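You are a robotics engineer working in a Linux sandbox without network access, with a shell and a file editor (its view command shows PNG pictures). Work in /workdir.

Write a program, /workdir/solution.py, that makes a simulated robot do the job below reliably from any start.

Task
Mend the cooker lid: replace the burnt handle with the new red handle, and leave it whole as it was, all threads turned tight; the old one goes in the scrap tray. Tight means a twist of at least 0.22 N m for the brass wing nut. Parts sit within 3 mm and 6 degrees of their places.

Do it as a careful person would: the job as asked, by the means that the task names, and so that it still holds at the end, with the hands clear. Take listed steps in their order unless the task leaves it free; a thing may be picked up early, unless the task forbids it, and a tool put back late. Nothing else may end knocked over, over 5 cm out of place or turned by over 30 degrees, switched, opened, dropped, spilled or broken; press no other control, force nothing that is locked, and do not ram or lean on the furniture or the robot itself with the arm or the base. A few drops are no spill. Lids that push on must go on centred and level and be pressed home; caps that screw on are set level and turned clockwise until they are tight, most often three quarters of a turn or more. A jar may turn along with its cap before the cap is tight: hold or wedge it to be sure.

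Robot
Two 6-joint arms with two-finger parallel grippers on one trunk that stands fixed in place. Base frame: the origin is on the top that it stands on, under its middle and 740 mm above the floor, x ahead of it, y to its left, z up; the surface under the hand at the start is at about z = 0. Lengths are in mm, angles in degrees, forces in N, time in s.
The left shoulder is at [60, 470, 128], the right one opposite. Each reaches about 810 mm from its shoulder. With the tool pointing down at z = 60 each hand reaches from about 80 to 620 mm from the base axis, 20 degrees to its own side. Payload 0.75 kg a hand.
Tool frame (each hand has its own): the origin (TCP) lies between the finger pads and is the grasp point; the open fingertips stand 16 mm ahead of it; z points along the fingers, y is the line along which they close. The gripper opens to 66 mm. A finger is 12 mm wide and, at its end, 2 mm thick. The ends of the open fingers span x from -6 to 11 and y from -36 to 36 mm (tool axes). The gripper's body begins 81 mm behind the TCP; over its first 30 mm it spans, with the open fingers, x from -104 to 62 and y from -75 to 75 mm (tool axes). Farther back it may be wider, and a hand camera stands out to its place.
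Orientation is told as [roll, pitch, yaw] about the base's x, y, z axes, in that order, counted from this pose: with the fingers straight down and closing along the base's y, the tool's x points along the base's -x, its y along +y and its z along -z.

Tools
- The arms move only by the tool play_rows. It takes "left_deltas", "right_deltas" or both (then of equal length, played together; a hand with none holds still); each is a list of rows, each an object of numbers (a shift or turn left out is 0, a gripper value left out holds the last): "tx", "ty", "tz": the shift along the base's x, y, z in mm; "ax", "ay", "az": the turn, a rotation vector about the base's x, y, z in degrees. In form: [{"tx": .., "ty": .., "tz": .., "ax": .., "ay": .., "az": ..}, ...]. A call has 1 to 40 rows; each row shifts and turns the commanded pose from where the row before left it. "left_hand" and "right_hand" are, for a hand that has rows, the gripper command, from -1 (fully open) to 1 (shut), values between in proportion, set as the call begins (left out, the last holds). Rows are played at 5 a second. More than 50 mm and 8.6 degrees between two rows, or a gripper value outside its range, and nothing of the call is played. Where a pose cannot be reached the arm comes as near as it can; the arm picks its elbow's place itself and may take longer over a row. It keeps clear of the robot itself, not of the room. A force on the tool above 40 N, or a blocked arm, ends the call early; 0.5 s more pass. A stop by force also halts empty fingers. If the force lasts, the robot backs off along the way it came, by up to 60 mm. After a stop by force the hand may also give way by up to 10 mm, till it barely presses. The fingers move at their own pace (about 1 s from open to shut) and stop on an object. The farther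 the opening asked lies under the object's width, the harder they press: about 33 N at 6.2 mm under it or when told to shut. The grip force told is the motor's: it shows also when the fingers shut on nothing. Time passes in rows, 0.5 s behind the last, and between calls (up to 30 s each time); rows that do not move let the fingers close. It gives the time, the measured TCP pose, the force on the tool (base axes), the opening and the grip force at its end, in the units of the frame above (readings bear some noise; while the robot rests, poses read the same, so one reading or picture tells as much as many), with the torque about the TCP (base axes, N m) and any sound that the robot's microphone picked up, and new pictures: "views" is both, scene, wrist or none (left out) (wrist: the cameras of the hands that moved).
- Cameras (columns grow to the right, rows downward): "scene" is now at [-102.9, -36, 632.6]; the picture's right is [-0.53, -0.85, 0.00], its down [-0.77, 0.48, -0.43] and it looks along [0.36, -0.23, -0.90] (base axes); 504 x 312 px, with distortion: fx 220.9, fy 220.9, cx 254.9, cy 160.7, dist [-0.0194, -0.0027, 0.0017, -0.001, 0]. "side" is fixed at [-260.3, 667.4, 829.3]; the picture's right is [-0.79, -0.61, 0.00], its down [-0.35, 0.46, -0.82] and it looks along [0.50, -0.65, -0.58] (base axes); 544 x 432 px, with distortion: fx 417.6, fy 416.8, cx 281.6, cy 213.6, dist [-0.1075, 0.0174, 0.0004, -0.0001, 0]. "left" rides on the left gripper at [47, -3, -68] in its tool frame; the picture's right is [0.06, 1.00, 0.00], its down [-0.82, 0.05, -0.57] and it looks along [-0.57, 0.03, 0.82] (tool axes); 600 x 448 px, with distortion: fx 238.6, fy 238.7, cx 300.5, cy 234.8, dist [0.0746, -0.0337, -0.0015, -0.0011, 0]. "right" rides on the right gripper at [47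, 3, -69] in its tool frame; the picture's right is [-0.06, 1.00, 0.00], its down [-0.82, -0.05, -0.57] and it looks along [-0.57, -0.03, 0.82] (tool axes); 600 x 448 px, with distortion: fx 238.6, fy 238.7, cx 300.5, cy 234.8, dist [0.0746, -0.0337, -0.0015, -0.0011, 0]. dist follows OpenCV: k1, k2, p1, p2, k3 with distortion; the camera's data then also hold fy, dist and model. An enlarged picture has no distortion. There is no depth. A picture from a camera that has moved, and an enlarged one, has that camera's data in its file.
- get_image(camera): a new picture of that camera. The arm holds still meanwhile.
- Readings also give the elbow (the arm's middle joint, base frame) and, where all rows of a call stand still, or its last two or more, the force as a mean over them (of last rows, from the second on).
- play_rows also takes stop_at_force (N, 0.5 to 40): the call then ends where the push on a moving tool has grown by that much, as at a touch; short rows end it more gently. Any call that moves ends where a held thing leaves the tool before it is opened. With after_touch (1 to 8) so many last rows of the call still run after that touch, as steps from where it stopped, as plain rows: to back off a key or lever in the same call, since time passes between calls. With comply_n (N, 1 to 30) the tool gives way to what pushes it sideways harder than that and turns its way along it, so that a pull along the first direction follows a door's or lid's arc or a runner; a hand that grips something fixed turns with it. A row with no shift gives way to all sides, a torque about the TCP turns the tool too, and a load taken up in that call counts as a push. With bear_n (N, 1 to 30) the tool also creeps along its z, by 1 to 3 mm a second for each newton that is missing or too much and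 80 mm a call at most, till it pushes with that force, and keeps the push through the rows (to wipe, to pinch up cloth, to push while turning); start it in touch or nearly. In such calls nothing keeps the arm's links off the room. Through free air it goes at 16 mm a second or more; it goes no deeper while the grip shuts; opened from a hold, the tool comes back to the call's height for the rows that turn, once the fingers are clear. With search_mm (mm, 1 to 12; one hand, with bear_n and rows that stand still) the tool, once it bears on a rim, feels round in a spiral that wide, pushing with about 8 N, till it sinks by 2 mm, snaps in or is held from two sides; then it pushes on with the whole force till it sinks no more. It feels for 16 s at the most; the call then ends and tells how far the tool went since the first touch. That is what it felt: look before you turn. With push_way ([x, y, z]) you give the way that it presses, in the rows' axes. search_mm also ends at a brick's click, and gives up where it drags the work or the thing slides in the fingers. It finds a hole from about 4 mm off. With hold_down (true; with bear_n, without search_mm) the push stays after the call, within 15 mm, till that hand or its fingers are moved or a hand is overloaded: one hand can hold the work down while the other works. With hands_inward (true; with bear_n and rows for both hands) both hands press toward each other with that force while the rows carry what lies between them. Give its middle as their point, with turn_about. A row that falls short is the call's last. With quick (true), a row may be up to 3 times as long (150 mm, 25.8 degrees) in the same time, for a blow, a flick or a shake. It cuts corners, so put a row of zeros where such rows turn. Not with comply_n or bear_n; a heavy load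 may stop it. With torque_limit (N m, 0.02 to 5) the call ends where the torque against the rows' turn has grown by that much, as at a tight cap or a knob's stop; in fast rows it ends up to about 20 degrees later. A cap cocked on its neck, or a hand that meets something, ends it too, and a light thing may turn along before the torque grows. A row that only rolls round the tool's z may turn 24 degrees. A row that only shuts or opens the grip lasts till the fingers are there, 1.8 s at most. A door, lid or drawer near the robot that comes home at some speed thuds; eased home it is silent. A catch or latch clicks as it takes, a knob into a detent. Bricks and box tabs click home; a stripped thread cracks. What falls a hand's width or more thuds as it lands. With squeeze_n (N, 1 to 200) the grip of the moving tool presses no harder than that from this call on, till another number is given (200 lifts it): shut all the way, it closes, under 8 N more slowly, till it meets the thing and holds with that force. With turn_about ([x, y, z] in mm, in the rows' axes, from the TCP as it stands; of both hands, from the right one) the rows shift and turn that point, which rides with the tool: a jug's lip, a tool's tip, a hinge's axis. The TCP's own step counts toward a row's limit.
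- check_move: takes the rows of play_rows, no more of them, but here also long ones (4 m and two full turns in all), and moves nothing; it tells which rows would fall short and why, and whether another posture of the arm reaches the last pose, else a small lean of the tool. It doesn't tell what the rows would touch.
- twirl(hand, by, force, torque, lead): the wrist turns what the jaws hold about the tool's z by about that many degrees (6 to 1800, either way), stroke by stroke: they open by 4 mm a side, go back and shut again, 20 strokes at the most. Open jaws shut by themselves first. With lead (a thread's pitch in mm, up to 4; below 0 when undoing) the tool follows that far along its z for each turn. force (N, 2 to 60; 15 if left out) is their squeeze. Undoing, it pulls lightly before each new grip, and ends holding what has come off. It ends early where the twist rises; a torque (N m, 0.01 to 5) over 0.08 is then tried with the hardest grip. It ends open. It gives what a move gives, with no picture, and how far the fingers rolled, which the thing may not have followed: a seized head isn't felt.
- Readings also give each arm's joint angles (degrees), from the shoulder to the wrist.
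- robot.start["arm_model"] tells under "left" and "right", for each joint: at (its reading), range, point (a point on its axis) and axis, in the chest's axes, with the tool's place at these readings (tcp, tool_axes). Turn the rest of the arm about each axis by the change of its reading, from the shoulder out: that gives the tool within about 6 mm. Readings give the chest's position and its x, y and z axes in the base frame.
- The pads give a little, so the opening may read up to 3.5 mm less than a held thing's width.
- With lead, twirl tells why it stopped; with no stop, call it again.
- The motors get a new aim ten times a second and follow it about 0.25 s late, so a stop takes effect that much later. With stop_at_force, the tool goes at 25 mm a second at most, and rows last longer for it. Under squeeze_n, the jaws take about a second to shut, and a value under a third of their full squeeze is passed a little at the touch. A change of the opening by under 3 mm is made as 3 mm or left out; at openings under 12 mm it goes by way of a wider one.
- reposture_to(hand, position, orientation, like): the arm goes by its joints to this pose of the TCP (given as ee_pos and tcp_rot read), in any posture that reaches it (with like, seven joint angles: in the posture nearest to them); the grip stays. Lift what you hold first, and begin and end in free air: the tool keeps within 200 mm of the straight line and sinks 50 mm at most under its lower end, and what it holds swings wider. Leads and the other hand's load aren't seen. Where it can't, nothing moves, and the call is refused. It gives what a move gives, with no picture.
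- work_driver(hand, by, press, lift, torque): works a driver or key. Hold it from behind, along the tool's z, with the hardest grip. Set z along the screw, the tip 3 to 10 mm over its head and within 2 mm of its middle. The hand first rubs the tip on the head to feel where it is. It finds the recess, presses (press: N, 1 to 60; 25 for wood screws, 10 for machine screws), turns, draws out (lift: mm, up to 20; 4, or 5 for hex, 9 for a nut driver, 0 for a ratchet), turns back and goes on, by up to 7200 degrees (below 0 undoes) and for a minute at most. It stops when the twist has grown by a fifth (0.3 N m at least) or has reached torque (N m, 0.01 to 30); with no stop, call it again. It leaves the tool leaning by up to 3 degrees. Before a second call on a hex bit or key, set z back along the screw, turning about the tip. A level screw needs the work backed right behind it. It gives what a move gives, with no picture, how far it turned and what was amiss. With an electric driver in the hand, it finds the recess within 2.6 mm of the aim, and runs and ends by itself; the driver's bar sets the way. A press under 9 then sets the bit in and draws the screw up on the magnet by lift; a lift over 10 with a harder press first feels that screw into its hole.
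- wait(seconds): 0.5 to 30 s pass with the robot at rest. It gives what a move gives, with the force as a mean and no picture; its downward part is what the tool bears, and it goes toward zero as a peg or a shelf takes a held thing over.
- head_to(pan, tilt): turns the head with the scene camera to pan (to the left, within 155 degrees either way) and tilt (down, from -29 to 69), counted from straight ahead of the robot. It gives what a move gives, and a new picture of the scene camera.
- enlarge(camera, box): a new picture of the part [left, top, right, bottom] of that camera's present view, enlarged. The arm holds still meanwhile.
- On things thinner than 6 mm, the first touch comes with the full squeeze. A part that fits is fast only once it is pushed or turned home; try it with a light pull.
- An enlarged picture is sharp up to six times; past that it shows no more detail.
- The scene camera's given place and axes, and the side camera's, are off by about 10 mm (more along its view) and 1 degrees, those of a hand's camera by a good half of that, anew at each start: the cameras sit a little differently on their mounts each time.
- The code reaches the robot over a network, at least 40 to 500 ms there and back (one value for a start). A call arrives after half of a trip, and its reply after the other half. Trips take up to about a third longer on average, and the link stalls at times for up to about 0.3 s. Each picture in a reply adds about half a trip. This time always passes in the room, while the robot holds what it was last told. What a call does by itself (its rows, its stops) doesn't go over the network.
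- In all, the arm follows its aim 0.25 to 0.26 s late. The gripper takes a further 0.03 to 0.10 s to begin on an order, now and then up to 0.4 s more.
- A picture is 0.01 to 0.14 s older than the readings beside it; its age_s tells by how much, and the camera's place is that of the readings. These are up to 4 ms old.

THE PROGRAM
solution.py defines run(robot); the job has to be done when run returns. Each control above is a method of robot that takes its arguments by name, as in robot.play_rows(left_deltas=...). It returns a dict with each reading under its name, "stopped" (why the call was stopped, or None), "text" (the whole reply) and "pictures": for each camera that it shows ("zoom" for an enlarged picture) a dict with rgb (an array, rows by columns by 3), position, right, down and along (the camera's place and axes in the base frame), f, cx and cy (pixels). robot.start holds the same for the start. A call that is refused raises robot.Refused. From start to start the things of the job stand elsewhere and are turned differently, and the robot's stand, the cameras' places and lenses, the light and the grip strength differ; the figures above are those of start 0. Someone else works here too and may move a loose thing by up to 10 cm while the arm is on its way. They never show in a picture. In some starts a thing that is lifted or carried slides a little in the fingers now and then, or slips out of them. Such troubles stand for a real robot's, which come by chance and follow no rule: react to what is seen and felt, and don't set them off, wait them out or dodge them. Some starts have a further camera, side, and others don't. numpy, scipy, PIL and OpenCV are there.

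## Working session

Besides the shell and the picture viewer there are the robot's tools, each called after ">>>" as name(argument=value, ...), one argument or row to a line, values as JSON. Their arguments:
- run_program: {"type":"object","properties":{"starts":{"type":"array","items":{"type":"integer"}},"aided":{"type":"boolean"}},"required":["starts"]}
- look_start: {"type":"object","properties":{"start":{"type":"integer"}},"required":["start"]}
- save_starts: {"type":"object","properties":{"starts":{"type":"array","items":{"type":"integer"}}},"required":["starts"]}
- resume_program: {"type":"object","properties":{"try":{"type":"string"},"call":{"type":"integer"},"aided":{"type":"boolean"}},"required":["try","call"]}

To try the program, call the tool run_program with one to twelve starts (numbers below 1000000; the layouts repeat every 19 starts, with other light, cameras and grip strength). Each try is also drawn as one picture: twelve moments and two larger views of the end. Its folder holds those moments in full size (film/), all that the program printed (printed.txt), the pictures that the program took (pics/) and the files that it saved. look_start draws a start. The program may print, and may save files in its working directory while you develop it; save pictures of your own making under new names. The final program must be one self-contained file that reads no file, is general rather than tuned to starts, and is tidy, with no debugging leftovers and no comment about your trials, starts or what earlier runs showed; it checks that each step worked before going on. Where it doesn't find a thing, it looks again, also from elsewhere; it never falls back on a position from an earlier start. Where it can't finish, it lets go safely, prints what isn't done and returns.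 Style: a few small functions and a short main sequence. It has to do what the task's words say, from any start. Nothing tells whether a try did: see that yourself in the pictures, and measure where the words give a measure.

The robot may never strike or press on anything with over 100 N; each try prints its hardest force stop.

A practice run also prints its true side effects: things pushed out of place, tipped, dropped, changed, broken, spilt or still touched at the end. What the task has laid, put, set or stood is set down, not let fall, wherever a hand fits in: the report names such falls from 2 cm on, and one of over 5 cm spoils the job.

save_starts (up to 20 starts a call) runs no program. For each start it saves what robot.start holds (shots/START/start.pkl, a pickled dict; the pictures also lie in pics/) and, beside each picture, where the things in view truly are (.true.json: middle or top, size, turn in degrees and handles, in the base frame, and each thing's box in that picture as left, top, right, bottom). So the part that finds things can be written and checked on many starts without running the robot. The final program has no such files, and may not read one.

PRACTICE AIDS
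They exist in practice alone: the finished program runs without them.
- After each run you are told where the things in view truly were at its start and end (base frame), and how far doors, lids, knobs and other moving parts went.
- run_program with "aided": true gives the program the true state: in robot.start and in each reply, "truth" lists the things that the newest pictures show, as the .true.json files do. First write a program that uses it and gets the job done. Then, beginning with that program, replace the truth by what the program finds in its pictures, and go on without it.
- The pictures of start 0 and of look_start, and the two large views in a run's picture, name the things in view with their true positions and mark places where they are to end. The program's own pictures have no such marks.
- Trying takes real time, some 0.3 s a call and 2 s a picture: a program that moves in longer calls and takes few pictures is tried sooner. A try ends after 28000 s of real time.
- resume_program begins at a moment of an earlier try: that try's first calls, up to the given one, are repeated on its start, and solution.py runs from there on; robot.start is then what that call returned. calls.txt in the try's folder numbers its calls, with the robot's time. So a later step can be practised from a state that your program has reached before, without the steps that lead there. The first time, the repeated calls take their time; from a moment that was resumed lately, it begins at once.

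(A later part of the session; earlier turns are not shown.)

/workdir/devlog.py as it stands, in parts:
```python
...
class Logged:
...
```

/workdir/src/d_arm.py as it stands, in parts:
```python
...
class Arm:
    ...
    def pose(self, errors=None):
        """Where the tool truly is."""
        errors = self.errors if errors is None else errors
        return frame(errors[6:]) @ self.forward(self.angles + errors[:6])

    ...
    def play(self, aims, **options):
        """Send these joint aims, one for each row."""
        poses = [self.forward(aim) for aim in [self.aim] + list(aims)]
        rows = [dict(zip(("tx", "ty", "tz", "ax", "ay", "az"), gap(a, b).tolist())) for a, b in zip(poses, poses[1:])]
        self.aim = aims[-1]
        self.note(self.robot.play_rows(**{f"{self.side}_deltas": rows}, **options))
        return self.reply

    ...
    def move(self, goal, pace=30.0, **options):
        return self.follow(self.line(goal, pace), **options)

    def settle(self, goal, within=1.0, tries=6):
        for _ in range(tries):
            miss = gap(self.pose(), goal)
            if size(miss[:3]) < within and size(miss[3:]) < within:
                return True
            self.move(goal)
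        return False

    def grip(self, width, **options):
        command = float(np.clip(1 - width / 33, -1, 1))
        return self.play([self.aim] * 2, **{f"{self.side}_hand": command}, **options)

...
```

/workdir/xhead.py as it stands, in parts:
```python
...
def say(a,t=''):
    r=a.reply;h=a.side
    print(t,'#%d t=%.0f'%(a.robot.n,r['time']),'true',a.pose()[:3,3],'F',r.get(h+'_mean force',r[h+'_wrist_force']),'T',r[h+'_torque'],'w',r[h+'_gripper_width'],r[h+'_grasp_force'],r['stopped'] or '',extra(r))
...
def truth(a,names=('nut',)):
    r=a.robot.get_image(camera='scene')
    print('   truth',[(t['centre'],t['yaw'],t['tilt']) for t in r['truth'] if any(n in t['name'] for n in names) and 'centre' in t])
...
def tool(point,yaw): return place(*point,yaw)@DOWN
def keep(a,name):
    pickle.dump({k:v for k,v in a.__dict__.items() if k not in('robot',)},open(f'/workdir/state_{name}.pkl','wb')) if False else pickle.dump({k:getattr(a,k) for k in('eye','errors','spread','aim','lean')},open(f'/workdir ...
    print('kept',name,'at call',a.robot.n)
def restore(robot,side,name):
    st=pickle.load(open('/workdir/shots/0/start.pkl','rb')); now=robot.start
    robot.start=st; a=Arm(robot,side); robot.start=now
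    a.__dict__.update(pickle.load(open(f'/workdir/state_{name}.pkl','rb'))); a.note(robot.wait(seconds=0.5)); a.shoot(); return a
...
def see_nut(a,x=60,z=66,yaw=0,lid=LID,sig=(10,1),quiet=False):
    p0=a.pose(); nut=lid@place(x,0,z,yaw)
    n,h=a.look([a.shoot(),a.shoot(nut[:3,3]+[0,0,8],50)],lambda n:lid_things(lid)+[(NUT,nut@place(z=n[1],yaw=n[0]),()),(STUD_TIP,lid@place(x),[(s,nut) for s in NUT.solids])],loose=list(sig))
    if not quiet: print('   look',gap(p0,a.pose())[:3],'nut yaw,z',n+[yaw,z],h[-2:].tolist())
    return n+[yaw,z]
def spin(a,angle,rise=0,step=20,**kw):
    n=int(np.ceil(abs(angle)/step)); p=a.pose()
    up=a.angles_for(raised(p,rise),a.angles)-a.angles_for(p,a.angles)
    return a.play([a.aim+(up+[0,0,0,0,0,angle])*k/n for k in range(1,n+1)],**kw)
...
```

```bash
cd /workdir && ls && cat src/a_geom.py src/b_vision.py
```

```text
__pycache__
ba0.py
ba1.pkl
ba1.py
dev.py
devlog.py
f1.py
g_f.py
g_h.py
g_l.pkl
g_l.py
geo.py
k1.py
k2.py
k3.py
kin.py
lm.py
mont.py
pics
runs
shots
solution.py
src
start0
state_hover.pkl
state_hub.pkl
state_off.pkl
state_tips.pkl
summ.py
vis.py
xhead.py
import cv2
import numpy as np
from scipy.ndimage import gaussian_filter1d, map_coordinates
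from scipy.spatial import ConvexHull
from scipy.spatial.transform import Rotation

# ---------------------------------------------------------------- poses (4 x 4, mm and degrees)


def frame(shift=(0, 0, 0), turn=(0, 0, 0)):
    """The pose with this origin and this rotation vector."""
    pose = np.eye(4)
    pose[:3, :3] = cv2.Rodrigues(np.radians(np.asarray(turn, float)))[0]
    pose[:3, 3] = shift
    return pose


def place(x=0.0, y=0.0, z=0.0, yaw=0.0):
    return frame((x, y, z), (0, 0, yaw))


def inverse(pose):
    return np.linalg.inv(pose)


def apply(pose, points):
    return np.asarray(points, float) @ pose[:3, :3].T + pose[:3, 3]


def gap(pose, goal):
    """The shift and the rotation vector that take a pose to a goal, in the outer axes."""
    turn = Rotation.from_matrix(goal[:3, :3] @ pose[:3, :3].T).as_rotvec(degrees=True)
    return np.r_[goal[:3, 3] - pose[:3, 3], turn]


def nudged(pose, step):
    """The pose after a step such as gap returns."""
    moved = frame(pose[:3, 3] + step[:3], step[3:])
    moved[:3, :3] = moved[:3, :3] @ pose[:3, :3]
    return moved


def raised(pose, height):
    return place(z=height) @ pose


def yaw_of(pose):
    return np.degrees(np.arctan2(pose[1, 0], pose[0, 0]))


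def tilt_of(pose):
    return np.degrees(np.arccos(min(1.0, abs(pose[2, 2]))))


def wrap(angle, period=360.0):
    return (angle + period / 2) % period - period / 2


def size(vector):
    return float(np.linalg.norm(vector))


# ---------------------------------------------------------------- fitting shapes to pictures


class Solid:
    """A convex body."""

    def __init__(self, corners):
        hull = ConvexHull(np.asarray(corners, float))
        self.corners, self.planes = hull.points, hull.equations
        pairs = [(a, b) for a, row in enumerate(hull.neighbors) for b in row if a < b]
        self.faces = np.array(pairs)
        self.edges = hull.points[[np.intersect1d(*hull.simplices[[a, b]]) for a, b in pairs]]

    def rim(self, eye, spacing):
        """Points on the outline seen from the eye, with the outward direction at each."""
        facing = self.planes[:, :3] @ eye + self.planes[:, 3] > 0
        ends = self.edges[facing[self.faces[:, 0]] != facing[self.faces[:, 1]]]
        along = ends[:, 1] - ends[:, 0]
        counts = np.round(np.linalg.norm(along, axis=1) / spacing + 0.3).astype(int)
        which = np.repeat(np.arange(len(ends)), counts)
        share = (np.arange(len(which)) - np.r_[0, np.cumsum(counts)][which] + 0.5) / counts[which]
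        points = ends[which, 0] + along[which] * share[:, None]
        out = np.cross(along[which], points - eye)
        out *= np.sign(np.sum(out * (points - self.corners.mean(0)), 1))[:, None]
        return points, out / np.linalg.norm(out, axis=1)[:, None]

    def covers(self, eye, points, depth=np.inf, margin=0.0):
        """Which sight lines to the points meet the body, within depth times their length."""
        rate = (points - eye) @ self.planes[:, :3].T
        at = (margin - self.planes[:, :3] @ eye - self.planes[:, 3]) / np.where(rate == 0, 1e-9, rate)
        enter = np.where(rate < 0, at, 0).max(1)
        return (enter < np.where(rate >= 0, at, np.inf).min(1)) & (enter < depth)


class Feature:
    """Bodies whose common outline shows as a step of at least `contrast` in a mix of log colours."""

    def __init__(self, solids, mix, contrast, spacing):
        self.solids, self.mix, self.contrast, self.spacing = solids, np.array(mix), contrast, spacing

    def rim(self, eye):
        found = []
        for solid in self.solids:
            points, out = solid.rim(eye, self.spacing)
            free = np.ones(len(points), bool)
            for other in self.solids:
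                if other is not solid:
                    free &= ~other.covers(eye, points, margin=0.3 * self.spacing)
            found.append(np.c_[points, out][free])
        return np.hsplit(np.vstack(found), 2)


class Picture:
    """A camera's picture with its lens; points are given in the camera's own axes."""

    def __init__(self, data):
        self.rgb = data["rgb"].astype(np.float32)
        self.focal = np.array([data["f"], data.get("fy", data["f"])])
        self.centre = np.array([data["cx"], data["cy"]])
        self.dist = data.get("dist", np.zeros(5))
        self.size = np.array(self.rgb.shape[1::-1])
        self.pose = frame(data["position"])
        axes = np.column_stack([data["right"], data["down"], data["along"]])
        self.pose[:3, :3] = Rotation.from_matrix(axes).as_matrix()

    def pixels(self, points):
        """Where the points show; those far outside the field land outside the picture."""
        k1, k2, p1, p2, k3 = self.dist
        x, y = (points[:, :2] / np.maximum(points[:, 2:], 1.0)).T
        r2 = np.minimum(x * x + y * y, 2.6)
        gain = 1 + r2 * (k1 + r2 * (k2 + r2 * k3))
        bent = np.c_[x * gain + 2 * p1 * x * y + p2 * (r2 + 2 * x * x),
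                     y * gain + 2 * p2 * x * y + p1 * (r2 + 2 * y * y)]
        return bent * self.focal + self.centre

    def shows(self, pixels, border=3):
        return np.all((pixels > border) & (pixels < self.size - 1 - border), axis=-1)

    def edges(self, pixels, normals, feature, reach):
        """The offset to the feature's best edge along each normal, and whether there is one."""
        steps = np.arange(-reach - 5, reach + 5.1, 0.5)
        across = normals[:, None, ::-1] * [1, -1] * np.array([-1.0, 0, 1])[:, None]
        probes = ((pixels[:, None] + across)[:, None] + normals[:, None, None] * steps[:, None, None]).T[::-1]
        colours = np.stack([map_coordinates(plane, probes, order=1, mode="nearest").mean(0).T
                            for plane in self.rgb.transpose(2, 0, 1)], axis=2)
        drop = -8 * gaussian_filter1d(np.log(colours + 10) @ feature.mix, 2.2, axis=1, order=1)
        peaks = (drop > feature.contrast) & (drop >= np.roll(drop, 1, 1)) & (drop >= np.roll(drop, -1, 1))
        merit = peaks * (abs(steps) <= reach) * np.minimum(drop, 3 * feature.contrast) * (1 - 0.5 * abs(steps) / reach)
        best = np.clip(merit.argmax(1), 7, len(steps) - 8)
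        near = colours[np.arange(len(best))[:, None], best[:, None] + np.arange(-6, 7)]
        change = np.maximum(np.einsum("nsc,nc->ns", np.diff(near, axis=1), near[:, -2] - near[:, 1]), 1e-6) ** 2
        return steps[best] + change @ np.arange(-2.75, 3, 0.5) / change.sum(1), merit.max(1) > 0


def match(picture, feature, pose, hiding, reach):
    """Outline points of a feature at this pose, their edge pixels and normals, and which were found.

    The pose and those of the hiding bodies are in the camera's axes; reach is in mm.
    """
    points, out = feature.rim(inverse(pose)[:3, 3])
    seen = apply(pose, points)
    pixels = picture.pixels(seen)
    free = picture.shows(pixels) & (seen[:, 2] > 20)
    for solid, at in hiding:
        back = inverse(at)
        free &= ~solid.covers(back[:3, 3], apply(back, seen), depth=0.995, margin=0.7)
    points, out, seen, pixels = points[free], out[free], seen[free], pixels[free]
    if not len(points):
        return points, pixels, pixels, np.zeros(0, bool)
    along = picture.pixels(seen + 1e-4 * np.cross(out @ pose[:3, :3].T, seen)) - pixels
    normals = along[:, ::-1] * [1, -1] / np.linalg.norm(along, axis=1)[:, None]
    normals *= np.sign(np.sum((picture.pixels(apply(pose, points + 0.1 * out)) - pixels) * normals, 1))[:, None]
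    reach = np.clip(reach * picture.focal[0] / np.median(seen[:, 2]), 2.5, 45)
    offset, good = picture.edges(pixels, normals, feature, reach)
    return points, pixels + normals * offset[:, None], normals, good


def fit(guess, spread, views, reaches):
    """Adjust numbers with a prior covariance until the views' outlines lie on the pictures' edges.

    views(numbers) lists (picture, feature, pose, hiding). Returns the numbers, their covariance
    and, for each view, how many outline points lie on an edge and how many are in sight.
    """
    numbers, prior = np.array(guess, float), np.linalg.inv(spread)
    for reach in reaches:
        matches = [match(*view, reach) for view in views(numbers)]

        def misfit(trial):
            return np.concatenate([
                np.sum((picture.pixels(apply(pose, points)) - pixels) * normals, 1)
                for (picture, _, pose, _), (points, pixels, normals, _) in zip(views(trial), matches)])

        good = np.concatenate([found[3] for found in matches])
        error = misfit(numbers)
        slopes = np.column_stack([(misfit(numbers + 0.01 * unit) - error) / 0.01 for unit in np.eye(len(numbers))])
        step = np.zeros(len(numbers))
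        for _ in range(12):
            left = error + slopes @ step
            scale = max(0.6, 1.5 * np.median(abs(left[good]))) if good.any() else 1.0
            weights = good / (scale ** 2 + left ** 2) / 4
            known = slopes.T @ (slopes * weights[:, None]) + prior
            step = -np.linalg.solve(known, slopes.T @ (weights * error) + prior @ (numbers - guess))
        numbers += step
    hits = np.split(good & (abs(error + slopes @ step) < 1.5), np.cumsum([len(found[3]) for found in matches])[:-1])
    return numbers, np.linalg.inv(known), np.array([(hit.sum(), len(hit)) for hit in hits])
```

```bash
cd /workdir && cat src/c_shapes.py src/d_arm.py xhead.py devlog.py lm.py solution.py
```

```text
# ---------------------------------------------------------------- the parts
# The lid's frame stands on the table under the inner stud, with x toward the outer stud.
# A handle's frame is at the foot of its end hole, a nut's at the foot of its bore (x along the wings).


def prism(half_outline, low, high):
    return Solid([(x, side * y, z) for x, y in half_outline for side in (-1, 1) for z in (low, high)])


def cylinder(x, y, radius, low, high, sides=16):
    angles = np.arange(sides) * 2 * np.pi / sides
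    return Solid([(x + radius * np.cos(a), y + radius * np.sin(a), z) for a in angles for z in (low, high)])


def wing(side):
    outline = [(5.5, 2), (12.8, 4.9), (17.7, 12.4), (16.85, 19.55), (11, 19.55), (5.5, 8.5)]
    return Solid([(side * x, y, z) for x, z in outline for y in (-1.8, 1.8)])


def finger(side, whole):
    corners = [(x, y, 16) for x in (-1.6, 8.4) for y in (0, 1.5)]
    if whole:
        corners += [(x, y, -44) for x in (-23.2, 20.2) for y in (5.9, 28.6)]
        corners += [(x, y, -65) for x in (-31, 20) for y in (8, 60)]
    else:
        corners += [(x, y, -14) for x in (-12.4, 14.3) for y in (2.95, 15.1)]
    return Solid([(x, side * y, z) for x, y, z in corners])


RED, BRASS, BLUE, GREY, DARK = (1, -1, 0), (0, 1, -1), (0, -1, 1), (-1, 0, 1), (-0.3, -0.5, -0.2)
STUDS, SEAT_Z, STUD_TOP, HANDLE_HEIGHT = (0.0, 60.0), 50.0, 74.0, 16.0
NUT_SEAT_Z = SEAT_Z + HANDLE_HEIGHT
TIP = 16.0

BOARD = Feature([prism([(-174.1, 117.1), (84.2, 117.1)], -0.7, 14.1)], RED, 0.15, 10)
BUTTON = Feature([cylinder(-80, -50.1, 7.9, 39.7, 41.1)], RED, 0.3, 3)
SCREWS = [Feature([cylinder(x, y, 3.8, 14.1, 16.4, 12)], GREY, 0.2, 2) for x in (-163.8, 74) for y in (-107, 107)]
STUD_TIP = Feature([cylinder(0, 0, 2.15, STUD_TOP - 0.01, STUD_TOP, 12)], (0, 0, 1), 0.35, 1)
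NUT = Feature([cylinder(0, 0, 6.85, 0, 8.7, 24), wing(-1), wing(1)], BRASS, 0.25, 1.5)
HANDLE = Feature([prism([(-17.9, 14.9), (77, 14.9)], 0, 16),
                  prism([(76, 12.2), (150, 15.7), (171.5, 12.7)], 0.5, 14)], RED, 0.3, 4)
HOLES = [Feature([cylinder(x, 0, 3.85, 15.99, 16, 12)], (-1, 0, 0), 0.3, 1.5) for x in STUDS]
TRAY = Feature([prism([(-120, 45), (-115, 50), (115, 50), (120, 45)], 1, 30)], BLUE, 0.2, 8)
FINGERS = {side: finger(side, True) for side in (-1, 1)}
FINGER_ENDS = {side: Feature([finger(side, False)], DARK, 0.25, 1) for side in (-1, 1)}

# ---------------------------------------------------------------- the arms

DOWN = frame(turn=(0, 180, 0))


class Trouble(Exception):
    """A step that could not be done."""


class Arm:
    """One arm, which learns from its camera where its hand truly is."""

    PLAY = np.array([0.17, 0.95, 0.25, 0.17, 0.28, 0.1])
    JOINTS = [0, 1, 3, 4, 5, 6]

    def __init__(self, robot, side):
        self.robot, self.side = robot, side
        start, model = robot.start, robot.start["arm_model"][side]
        chest = np.array(start["chest position"])
        self.points = np.array(model["point"])[self.JOINTS] + chest
        self.axes = np.array(model["axis"])[self.JOINTS]
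        self.axes /= np.linalg.norm(self.axes, axis=1)[:, None]
        self.zero, self.limits = np.array(model["at"])[self.JOINTS], np.array(model["range"])[self.JOINTS]
        self.tool = frame(chest + model["tcp"])
        self.tool[:3, :3] = Rotation.from_matrix(np.transpose(model["tool_axes"])).as_matrix()
        self.note(start)
        self.eye = inverse(self.read) @ Picture(start["pictures"][side]).pose
        self.errors = np.zeros(9)
        self.spread = np.diag([2.0] * 6 + [10.0] * 3) ** 2
        self.aim, self.lean = self.angles.copy(), np.zeros(6)

    def forward(self, angles, slopes=False):
        pose, columns = np.eye(4), []
        for point, axis, angle in zip(self.points, self.axes, angles - self.zero):
            columns.append((apply(pose, point), pose[:3, :3] @ axis))
            turn = frame(turn=axis * angle)
            turn[:3, 3] = point - turn[:3, :3] @ point
            pose = pose @ turn
        pose = pose @ self.tool
        if not slopes:
            return pose
        points, axes = np.swapaxes(columns, 0, 1)
        return pose, np.c_[np.radians(np.cross(axes, pose[:3, 3] - points)), axes].T

    def solve(self, goal, angles):
        """The joint angles, near these, that bring the tool as near to the goal as it gets."""
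        for _ in range(25):
            pose, slopes = self.forward(angles, True)
            step = np.linalg.solve(slopes.T @ slopes + 0.01 * np.eye(6), slopes.T @ gap(pose, goal))
            angles = angles + step * min(1, 25 / max(abs(step).max(), 1e-9))
            if abs(step).max() < 0.002:
                break
        return angles

    def note(self, reply):
        self.reply, side = reply, self.side
        self.read = frame(reply[f"{side}_ee_pos"])
        self.read[:3, :3] = Rotation.from_euler("xyz", reply[f"{side}_tcp_rot"], degrees=True).as_matrix()
        self.read = self.read @ DOWN
        self.angles = self.solve(self.read, np.array(reply[f"{side}_joint angles"])[self.JOINTS])
        self.width = reply[f"{side}_gripper_width"]

    def pose(self, errors=None):
        """Where the tool truly is."""
        errors = self.errors if errors is None else errors
        return frame(errors[6:]) @ self.forward(self.angles + errors[:6])

    def angles_for(self, goal, near):
        return self.solve(frame(-self.errors[6:]) @ goal, near + self.errors[:6]) - self.errors[:6]

    def play(self, aims, **options):
        """Send these joint aims, one for each row."""
        poses = [self.forward(aim) for aim in [self.aim] + list(aims)]
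        rows = [dict(zip(("tx", "ty", "tz", "ax", "ay", "az"), gap(a, b).tolist())) for a, b in zip(poses, poses[1:])]
        self.aim = aims[-1]
        self.note(self.robot.play_rows(**{f"{self.side}_deltas": rows}, **options))
        return self.reply

    def follow(self, path, **options):
        """Take the joints through these angles, with the aims led by the joints' friction."""
        aims, aim, last = [], self.aim, self.angles
        for angles in path:
            step = angles - last
            lean = np.clip(self.lean + step / 0.12, -1, 1)
            aim = aim + step + (lean - self.lean) * self.PLAY
            aims.append(aim)
            self.lean, last = lean, angles
        for first in range(0, len(aims), 40):
            if self.play(aims[first:first + 40], **options)["stopped"]:
                break
        return self.reply

    def line(self, goal, pace=30.0):
        """Joint angles along the straight way to a true pose; the last joint turns the way that it can."""
        here = self.pose()
        yaw = wrap(yaw_of(goal) - yaw_of(here))
        count = int(max(size(gap(here, goal)[:3]) / pace, size(gap(here, goal)[3:]) / 7)) + 1
        angles, path = self.angles, []
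        for k in range(1, count + 1):
            angles = self.angles_for(nudged(here, gap(here, goal) * k / count), angles)
            path.append(angles)
        return path

    def move(self, goal, pace=30.0, **options):
        return self.follow(self.line(goal, pace), **options)

    def settle(self, goal, within=1.0, tries=6):
        for _ in range(tries):
            miss = gap(self.pose(), goal)
            if size(miss[:3]) < within and size(miss[3:]) < within:
                return True
            self.move(goal)
        return False

    def grip(self, width, **options):
        command = float(np.clip(1 - width / 33, -1, 1))
        return self.play([self.aim] * 2, **{f"{self.side}_hand": command}, **options)

    def shoot(self, point=None, span=60.0):
        """A picture from the hand's camera: its whole view, or a span in mm round a point."""
        if point is None:
            reply = self.robot.get_image(camera=self.side)
            self.view = Picture(reply["pictures"][self.side])
            return self.view
        seen = apply(inverse(self.pose() @ self.eye), [point])
        half = np.clip(span / 2 * self.view.focal[0] / seen[0, 2], 50, 290) * self.view.size / self.view.size[0]
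        middle = np.clip(self.view.pixels(seen)[0], half, self.view.size - half)
        box = np.r_[middle - half, middle + half].round().astype(int).tolist()
        return Picture(self.robot.enlarge(camera=self.side, box=box)["pictures"]["zoom"])

    def fingers(self, eye=None, width=None):
        back = inverse(self.eye if eye is None else eye)
        return [(FINGERS[side], back @ place(y=side * (self.width if width is None else width) / 2)) for side in (-1, 1)]

    def calibrate(self):
        """Find the camera's place on the hand from the fingers' outlines at two openings."""
        self.shoot()
        shots = []
        for width in (24, 66):
            self.grip(width)
            self.play([self.aim] * 3)
            shots.append((self.shoot(apply(self.pose(), (3, 0, 4)), 100), self.width))

        def views(step):
            back = inverse(nudged(self.eye, step))
            return [(picture, FINGER_ENDS[side], back @ place(y=side * width / 2), ())
                    for picture, width in shots for side in (-1, 1)]

        step, _, hits = fit(np.zeros(6), np.diag([6.0] * 3 + [0.6] * 3) ** 2, views, (8, 8, 5, 3, 1.5, 0.8, 0.5))
        self.eye = nudged(self.eye, step)
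        return step, hits

    def look(self, pictures, things, loose=(), reaches=(4, 2, 1, 0.7), drift=1.0):
        """Fit the arm's errors, and the numbers of loose things with the given spreads, to pictures.

        things(numbers) lists (feature, pose in the room, hiding bodies with their poses).
        """
        fingers, count = self.fingers(), len(self.errors)

        def views(numbers):
            back = inverse(self.pose(numbers[:count]) @ self.eye)
            return [(picture, feature, back @ pose, fingers + [(solid, back @ at) for solid, at in hiding])
                    for feature, pose, hiding in things(numbers[count:]) for picture in pictures]

        spread = np.diag(np.r_[np.multiply([0.15] * 6 + [0.7] * 3, drift), loose]) ** 2
        spread[:count, :count] += self.spread
        numbers, spread, hits = fit(np.r_[self.errors, np.zeros(len(loose))], spread, views, reaches)
        self.errors, self.spread = numbers[:count], spread[:count, :count]
        return numbers[count:], hits.reshape(-1, len(pictures), 2).sum(1)


import sys,glob; sys.path.insert(0,'/workdir')
for f in sorted(glob.glob('/workdir/src/[a-d]_*.py')): exec(compile(open(f).read(),f,'exec'))
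from devlog import Logged
import pickle,os
np.set_printoptions(precision=2,suppress=True,linewidth=170)
def say(a,t=''):
    r=a.reply;h=a.side
    print(t,'#%d t=%.0f'%(a.robot.n,r['time']),'true',a.pose()[:3,3],'F',r.get(h+'_mean force',r[h+'_wrist_force']),'T',r[h+'_torque'],'w',r[h+'_gripper_width'],r[h+'_grasp_force'],r['stopped'] or '',extra(r))
def extra(r):
    return [l for l in r['text'].split('\n') if not l.startswith(('left','right','time','chest','head'))] or ''
def truth(a,names=('nut',)):
    r=a.robot.get_image(camera='scene')
    print('   truth',[(t['centre'],t['yaw'],t['tilt']) for t in r['truth'] if any(n in t['name'] for n in names) and 'centre' in t])
def lid_things(lid): return [(f,lid,()) for f in [BOARD,BUTTON]+SCREWS]
def tool(point,yaw): return place(*point,yaw)@DOWN
def keep(a,name):
    pickle.dump({k:v for k,v in a.__dict__.items() if k not in('robot',)},open(f'/workdir/state_{name}.pkl','wb')) if False else pickle.dump({k:getattr(a,k) for k in('eye','errors','spread','aim','lean')},open(f'/workdir/state_{name}.pkl','wb'))
    print('kept',name,'at call',a.robot.n)
def restore(robot,side,name):
    st=pickle.load(open('/workdir/shots/0/start.pkl','rb')); now=robot.start
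    robot.start=st; a=Arm(robot,side); robot.start=now
    a.__dict__.update(pickle.load(open(f'/workdir/state_{name}.pkl','rb'))); a.note(robot.wait(seconds=0.5)); a.shoot(); return a
LID=place(250,-75,0,-90)
def see_nut(a,x=60,z=66,yaw=0,lid=LID,sig=(10,1),quiet=False):
    p0=a.pose(); nut=lid@place(x,0,z,yaw)
    n,h=a.look([a.shoot(),a.shoot(nut[:3,3]+[0,0,8],50)],lambda n:lid_things(lid)+[(NUT,nut@place(z=n[1],yaw=n[0]),()),(STUD_TIP,lid@place(x),[(s,nut) for s in NUT.solids])],loose=list(sig))
    if not quiet: print('   look',gap(p0,a.pose())[:3],'nut yaw,z',n+[yaw,z],h[-2:].tolist())
    return n+[yaw,z]
def spin(a,angle,rise=0,step=20,**kw):
    n=int(np.ceil(abs(angle)/step)); p=a.pose()
    up=a.angles_for(raised(p,rise),a.angles)-a.angles_for(p,a.angles)
    return a.play([a.aim+(up+[0,0,0,0,0,angle])*k/n for k in range(1,n+1)],**kw)
def see_held(a,guess,feats,sig,span=70,reaches=(3,2,1,.7),pics=None):
    pics=pics or [a.shoot(apply(a.pose()@guess,(0,0,6)),span)]
    n,_,h=fit(np.zeros(6),np.diag(sig)**2,lambda n:[(p,f,inverse(a.eye)@nudged(guess,n),a.fingers()) for f in feats for p in pics],reaches)
    return nudged(guess,n),h
import pickle, numpy as np, time
class Logged:
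    def __init__(s,robot):
        s._r=robot; s.Refused=robot.Refused; s.start=robot.start; s.n=0; s.tag=None
        s.f=open('log.pkl','wb'); s.put('start',{},robot.start)
    def put(s,name,kw,r):
        pickle.dump(dict(n=s.n,name=name,kw=kw,tag=s.tag,r=r),s.f); s.f.flush()
    def __getattr__(s,name):
        def call(**kw):
            r=getattr(s._r,name)(**kw); s.n+=1; s.put(name,kw,r); return r
        return call
import sys,cv2,numpy as np,pickle,glob
def load(run):
    f=open(glob.glob(f'/workdir/runs/{int(run):03d}_*/log.pkl')[0],'rb'); L=[]
    while True:
        try: e=pickle.load(f)
        except (EOFError,pickle.UnpicklingError): return L
        if isinstance(e,list): return e
        L.append(e)
def montage(ims,cols,W,out='/workdir/pics/m.png',labels=None,H=None):
    o=[]
    H=H or int(W*448/600)
    for i,im in enumerate(ims):
        s=min(W/im.shape[1],H/im.shape[0])
        im=cv2.resize(im,None,fx=s,fy=s,interpolation=cv2.INTER_CUBIC if s>1 else cv2.INTER_AREA)
        if im.ndim==2: im=np.dstack([im]*3)
        c=np.zeros((H,W,3),np.uint8); c[:im.shape[0],:im.shape[1]]=im[:H,:W]
        if labels: cv2.putText(c,str(labels[i]),(3,14),0,0.45,(255,255,0),1)
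        o.append(c)
    while len(o)%cols: o.append(o[0]*0)
    cv2.imwrite(out,np.vstack([np.hstack(o[i:i+cols]) for i in range(0,len(o),cols)])[:,:,::-1])
if __name__=='__main__':
    L=load(sys.argv[1]); cols=int(sys.argv[2]); W=int(sys.argv[3]); sel=sys.argv[4:]
    ims=[];lab=[]
    for e in L:
        for c,p in e['r'].get('pictures',{}).items():
            if not sel and e['n']>0 or str(e['n']) in sel or f"{e['n']}{c}" in sel or f"{e['tag']}:{c}" in sel or e['tag'] in sel:
                ims.append(p['rgb']); lab.append(f"{e['n']} {c} {e['tag']}")
    montage(ims,cols,W,labels=lab); print(len(ims))
exec(open('/workdir/xhead.py').read())
def run(robot):
    robot=Logged(robot); a=restore(robot,'right','hover')
    a.aim=a.angles.copy(); z=69.5
    yw,z=see_nut(a,z=z)
    for k in range(14):
        g=tool((250,-135,z+23),yw); a.move(g,pace=8); a.settle(g,1,3); 
        a.play([a.aim]*4,right_hand=1)
        spin(a,-180,rise=.5,step=23); p=a.pose(); say(a,'turned')
        a.move(raised(p,5)); up=a.pose()[2,3]-p[2,3]; say(a,'pull %.1f'%up)
        if up>3: break
        aim=a.aim; a.move(p); 
        a.grip(46); spin(a,180,step=23); yw,z=see_nut(a,z=z+.5,sig=(15,1.5))
    truth(a)
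    a.move(raised(p,15)); a.shoot(); robot.tag='held'
    held,h=see_held(a,inverse(DOWN)@place(z=-23),[NUT],[3,1,2,5,10,5]); print(gap(inverse(DOWN),held),h); truth(a); keep(a,'off')
    robot.enlarge(camera='scene',box=[180,110,264,162])
```

```bash
cd /workdir && cat runs/011_start0/printed.txt | cut -c1-260; python3 lm.py 11 3 500 held; ls runs/011_start0 runs/011_start0/film
```

```text
   look [-0.36  0.31  0.3 ] nut yaw,z [ 1.9  69.75] [[145, 158], [0, 0]]
turned #9 t=181 true [ 250.17 -134.73   93.65] F [-2.2, -1.4, 0.5] T [-0.21, -0.04, -0.04] w 34.5 32.9  
pull 1.2 #10 t=182 true [ 249.74 -134.54   94.85] F [0.7, 3.5, -16.3] T [0.14, -0.11, 0.0] w 34.5 33.0  
   look [ 0.08 -0.29  0.1 ] nut yaw,z [ 0.92 70.29] [[145, 158], [0, 0]]
turned #21 t=194 true [ 250.14 -134.9    95.95] F [0.8, 1.7, -10.5] T [0.18, -0.15, -0.05] w 34.5 32.5  
pull 5.4 #22 t=195 true [ 249.82 -134.47  101.4 ] F [-0.2, 0.6, -1.1] T [0.04, -0.03, -0.01] w 33.9 32.9  
   truth [([250.0, -75.0, 76.0], -90.0, 0), ([250.0, -135.0, 80.0], 89.0, 0)]
[ 0.7  -0.03 22.88 -1.87 -0.49  0.66] [[ 6 28]]
   truth [([250.0, -75.0, 76.0], -90.0, 0), ([250.0, -135.0, 80.0], 91.0, 0)]
kept off at call 27
3
runs/011_start0:
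calls.txt
film
film.png
log.pkl
pics
printed.txt
solution.py

runs/011_start0/film:
00_72s.png
01_84s.png
02_89s.png
03_101s.png
04_115s.png
05_127s.png
06_135s.png
07_150s.png
08_167s.png
09_186s.png
10_195s.png
11_197s.png
```

View /workdir/pics/m.png

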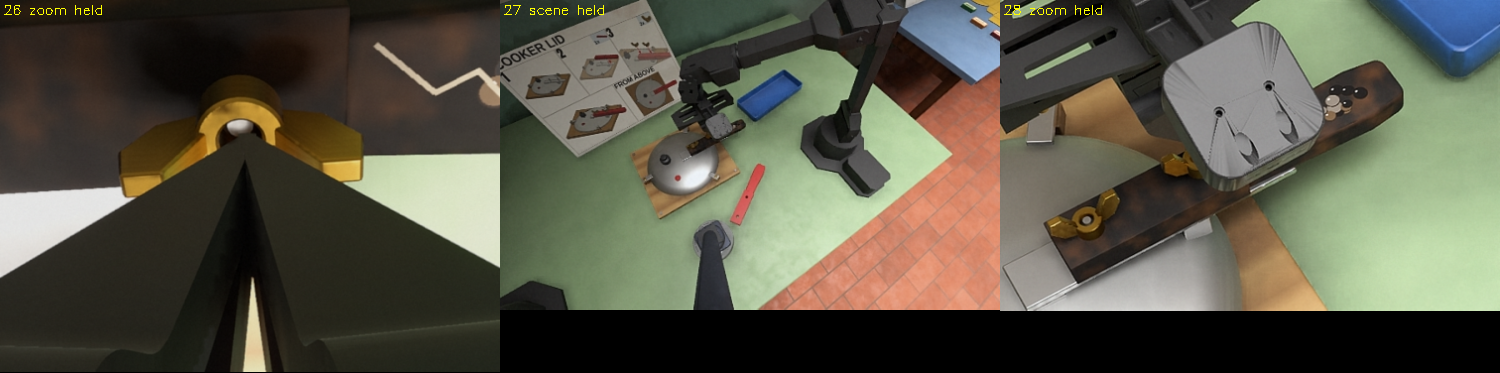

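```bash
cd /workdir && cat > solution.py <<'E'
exec(open('/workdir/xhead.py').read())
def run(robot):
    robot=Logged(robot); a=restore(robot,'right','hover')
    a.aim=a.angles.copy(); z=69.5
    yw,z=see_nut(a,z=z)
    for k in range(12):
        g=tool((250,-135,z+23),yw); a.move(g,pace=8); a.settle(g,1,3); 
        a.play([a.aim]*4,right_hand=1)
        spin(a,-180,rise=.5,step=23); p=a.pose(); say(a,'turned')
        a.grip(46); spin(a,180,step=23); robot.tag='nut'; yw,z=see_nut(a,z=z+.5,sig=(15,1.5)); robot.tag=None
        truth(a); keep(a,'s%d'%k)
E
```

```text
(no output)
```

>>> resume_program(
  try="010_start0",
  call=169,
  aided=true,
)

```text
start 0: the program ran to its end; ended at 314 s after 126 calls; force stops 0; side effects: none; picture: runs/012_start0/film.png
truly, at the start (base frame, mm): red handle middle [64.0, -147.0, 8.0], turned -57.0 degrees; brass wing nut middle [250.0, -75.0, 76.0], turned -90.0 degrees; brass wing nut middle [250.0, -135.0, 76.0], turned -90.0 degrees; burnt handle middle [250.0, -152.0, 58.0], turned -90.0 degrees; scrap top [331.0, -407.0, 4.0], turned -81.0 degrees; scrap tray middle [331.0, -407.0, 15.0], turned -81.0 degrees
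truly, at the end (base frame, mm): red handle middle [64.0, -147.0, 8.0], turned -57.0 degrees; brass wing nut middle [250.0, -75.0, 76.0], turned -90.0 degrees; brass wing nut middle [368.0, -161.0, 6.0], turned -138.0 degrees; burnt handle middle [250.0, -152.0, 58.0], turned -90.0 degrees; scrap top [331.0, -407.0, 4.0], turned -81.0 degrees; scrap tray middle [331.0, -407.0, 15.0], turned -81.0 degrees; leaflet middle [564.0, 43.0, 133.0], turned -84.0 degrees
0, 0)]
kept s2 at call 37
turned #41 t=216 true [ 251.66 -134.91   95.37] F [5.9, 9.9, -6.5] T [-0.05, -0.09, -0.06] w 34.5 32.7  
   look [-0.28 -0.04 -0.  ] nut yaw,z [-1.7  71.65] [[131, 158], [0, 0]]
   truth [([250.0, -75.0, 76.0], -90.0, 0), ([250.0, -135.0, 81.0], 88.0, 0)]
kept s3 at call 46
turned #51 t=227 true [ 249.47 -134.78   94.16] F [-2.8, -4.5, 1.0] T [0.36, -0.06, -0.01] w 34.5 33.0  
   look [0.26 0.28 0.4 ] nut yaw,z [-2.41 72.24] [[136, 158], [0, 0]]
   truth [([250.0, -75.0, 76.0], -90.0, 0), ([250.0, -135.0, 82.0], -92.0, 0)]
kept s4 at call 56
turned #62 t=239 true [ 250.76 -133.16  103.79] F [-1.6, -3.2, 0.0] T [0.07, -0.08, 0.03] w 34.5 33.3  
   look [-0.26 -0.26 -0.08] nut yaw,z [-11.35  72.04] [[134, 158], [0, 0]]
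   truth [([250.0, -75.0, 76.0], -90.0, 0), ([250.0, -135.0, 82.0], 79.0, 0)]
kept s5 at call 67
turned #73 t=251 true [ 251.09 -133.55  105.48] F [-0.5, -2.0, -0.5] T [0.07, 0.01, 0.01] w 34.5 32.9  
   look [-0.11 -0.09 -0.25] nut yaw,z [ 0.   72.54] [[0, 158], [0, 0]]
   truth [([250.0, -75.0, 76.0], -90.0, 0), ([368.0, -161.0, 6.0], -138.0, 109)]
kept s6 at call 78
turned #83 t=263 true [ 250.58 -134.78   96.2 ] F [-2.3, -2.3, -1.5] T [0.13, -0.01, 0.01] w 0.0 26.1  
   look [0.03 0.02 0.21] nut yaw,z [ 0.   73.04] [[0, 158], [0, 0]]
   truth [([250.0, -75.0, 76.0], -90.0, 0), ([368.0, -161.0, 6.0], -138.0, 109)]
kept s7 at call 88
turned #94 t=276 true [ 250.59 -132.53  108.24] F [-1.7, -3.2, -0.7] T [0.11, -0.02, 0.0] w 0.0 25.6  
   look [ 0.39 -0.16 -0.42] nut yaw,z [ 0.   73.54] [[0, 158], [0, 0]]
   truth [([250.0, -75.0, 76.0], -90.0, 0), ([368.0, -161.0, 6.0], -138.0, 109)]
kept s8 at call 99
turned #102 t=286 true [ 247.71 -137.02  104.56] F [-1.7, -3.3, -0.1] T [0.12, -0.03, -0.01] w 0.0 25.7  
   look [-0.62 -0.29 -0.51] nut yaw,z [ 0.   74.04] [[0, 158], [0, 0]]
   truth [([250.0, -75.0, 76.0], -90.0, 0), ([368.0, -161.0, 6.0], -138.0, 109)]
kept s9 at call 107
turned #111 t=297 true [ 251.14 -134.3   108.23] F [-0.1, -2.0, 0.6] T [0.03, 0.01, -0.03] w 0.0 25.8  
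   look [0.48 0.33 0.29] nut yaw,z [ 0.   74.54] [[0, 158], [0, 0]]
   truth [([250.0, -75.0, 76.0], -90.0, 0), ([368.0, -161.0, 6.0], -138.0, 109)]
kept s10 at call 116
turned #121 t=309 true [ 251.22 -133.77  110.91] F [-2.6, -3.3, -1.3] T [0.12, -0.05, 0.0] w 0.0 26.1  
   look [-0.01 -0.12 -0.06] nut yaw,z [ 0.   75.04] [[0, 158], [0, 0]]
   truth [([250.0, -75.0, 76.0], -90.0, 0), ([368.0, -161.0, 6.0], -138.0, 109)]
kept s11 at call 126
```

```bash
cd /workdir && head -32 runs/012_start0/printed.txt | cut -c1-200; python3 lm.py 12 4 400 nut:zoom; sed -n 170,250p runs/012_start0/calls.txt | cut -c1-200
```

```text
   look [-0.37  0.01  0.33] nut yaw,z [ 1.89 69.67] [[142, 158], [0, 0]]
turned #10 t=181 true [ 250.64 -134.58   94.33] F [-0.9, -1.1, -4.5] T [-0.08, -0.1, -0.02] w 34.5 33.0  
   look [0.17 0.07 0.28] nut yaw,z [ 1.25 70.32] [[140, 158], [0, 0]]
   truth [([250.0, -75.0, 76.0], -90.0, 0), ([250.0, -135.0, 80.0], -89.0, 0)]
kept s0 at call 15
turned #21 t=194 true [ 248.79 -134.74   93.6 ] F [-6.0, -11.5, 1.7] T [0.04, 0.01, -0.03] w 34.5 32.7  
   look [-0.18 -0.03 -0.21] nut yaw,z [ 0.86 70.7 ] [[139, 158], [0, 0]]
   truth [([250.0, -75.0, 76.0], -90.0, 0), ([250.0, -135.0, 80.0], 91.0, 0)]
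kept s1 at call 26
turned #32 t=206 true [ 250.18 -134.69   96.55] F [1.5, 2.4, -13.1] T [0.18, -0.11, -0.04] w 34.5 33.0  
   look [ 0.15  0.12 -0.12] nut yaw,z [-0.17 70.97] [[132, 158], [0, 0]]
   truth [([250.0, -75.0, 76.0], -90.0, 0), ([250.0, -135.0, 81.0], -90.0, 0)]
kept s2 at call 37
turned #41 t=216 true [ 251.66 -134.91   95.37] F [5.9, 9.9, -6.5] T [-0.05, -0.09, -0.06] w 34.5 32.7  
   look [-0.28 -0.04 -0.  ] nut yaw,z [-1.7  71.65] [[131, 158], [0, 0]]
   truth [([250.0, -75.0, 76.0], -90.0, 0), ([250.0, -135.0, 81.0], 88.0, 0)]
kept s3 at call 46
turned #51 t=227 true [ 249.47 -134.78   94.16] F [-2.8, -4.5, 1.0] T [0.36, -0.06, -0.01] w 34.5 33.0  
   look [0.26 0.28 0.4 ] nut yaw,z [-2.41 72.24] [[136, 158], [0, 0]]
   truth [([250.0, -75.0, 76.0], -90.0, 0), ([250.0, -135.0, 82.0], -92.0, 0)]
kept s4 at call 56
turned #62 t=239 true [ 250.76 -133.16  103.79] F [-1.6, -3.2, 0.0] T [0.07, -0.08, 0.03] w 34.5 33.3  
   look [-0.26 -0.26 -0.08] nut yaw,z [-11.35  72.04] [[134, 158], [0, 0]]
   truth [([250.0, -75.0, 76.0], -90.0, 0), ([250.0, -135.0, 82.0], 79.0, 0)]
kept s5 at call 67
turned #73 t=251 true [ 251.09 -133.55  105.48] F [-0.5, -2.0, -0.5] T [0.07, 0.01, 0.01] w 34.5 32.9  
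   look [-0.11 -0.09 -0.25] nut yaw,z [ 0.   72.54] [[0, 158], [0, 0]]
   truth [([250.0, -75.0, 76.0], -90.0, 0), ([368.0, -161.0, 6.0], -138.0, 109)]
kept s6 at call 78
turned #83 t=263 true [ 250.58 -134.78   96.2 ] F [-2.3, -2.3, -1.5] T [0.13, -0.01, 0.01] w 0.0 26.1  
   look [0.03 0.02 0.21] nut yaw,z [ 0.   73.04] [[0, 158], [0, 0]]
   truth [([250.0, -75.0, 76.0], -90.0, 0), ([368.0, -161.0, 6.0], -138.0, 109)]
12
170 173.0 s wait
171 173.2 s get_image
172 173.4 s get_image
173 173.7 s enlarge
174 174.7 s play_rows
175 175.6 s play_rows
176 176.4 s play_rows
177 177.3 s play_rows
178 179.2 s play_rows
179 181.4 s play_rows
180 182.7 s play_rows
181 185.0 s play_rows
182 185.1 s get_image
183 185.4 s enlarge
184 185.7 s get_image
185 186.8 s play_rows
186 187.6 s play_rows
187 188.5 s play_rows
188 189.4 s play_rows
189 191.2 s play_rows
190 193.7 s play_rows
191 195.0 s play_rows
192 197.4 s play_rows
193 197.5 s get_image
194 197.8 s enlarge
195 198.1 s get_image
196 199.2 s play_rows
197 200.1 s play_rows
198 201.0 s play_rows
199 201.9 s play_rows
200 203.6 s play_rows
201 205.8 s play_rows
202 207.1 s play_rows
203 209.4 s play_rows
204 209.5 s get_image
205 209.8 s enlarge
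206 210.1 s get_image
207 211.1 s play_rows
208 212.1 s play_rows
209 213.7 s play_rows
210 216.0 s play_rows
211 217.2 s play_rows
212 219.5 s play_rows
213 219.7 s get_image
214 219.9 s enlarge
215 220.2 s get_image
216 221.1 s play_rows
217 222.2 s play_rows
218 223.0 s play_rows
219 224.7 s play_rows
220 226.9 s play_rows
221 228.2 s play_rows
222 230.5 s play_rows
223 230.7 s get_image
224 230.9 s enlarge
225 231.2 s get_image
226 232.4 s play_rows
227 233.2 s play_rows
228 234.1 s play_rows
229 235.0 s play_rows
230 236.7 s play_rows
231 239.1 s play_rows
232 240.3 s play_rows
233 242.7 s play_rows
234 242.9 s get_image
235 243.1 s enlarge
236 243.4 s get_image
237 244.6 s play_rows
238 245.4 s play_rows
239 246.3 s play_rows
240 247.2 s play_rows
241 248.9 s play_rows
242 251.1 s play_rows
243 252.6 s play_rows
244 254.9 s play_rows
245 255.0 s get_image
246 255.3 s enlarge
247 255.6 s get_image
248 256.8 s play_rows
249 257.6 s play_rows
250 258.5 s play_rows
```

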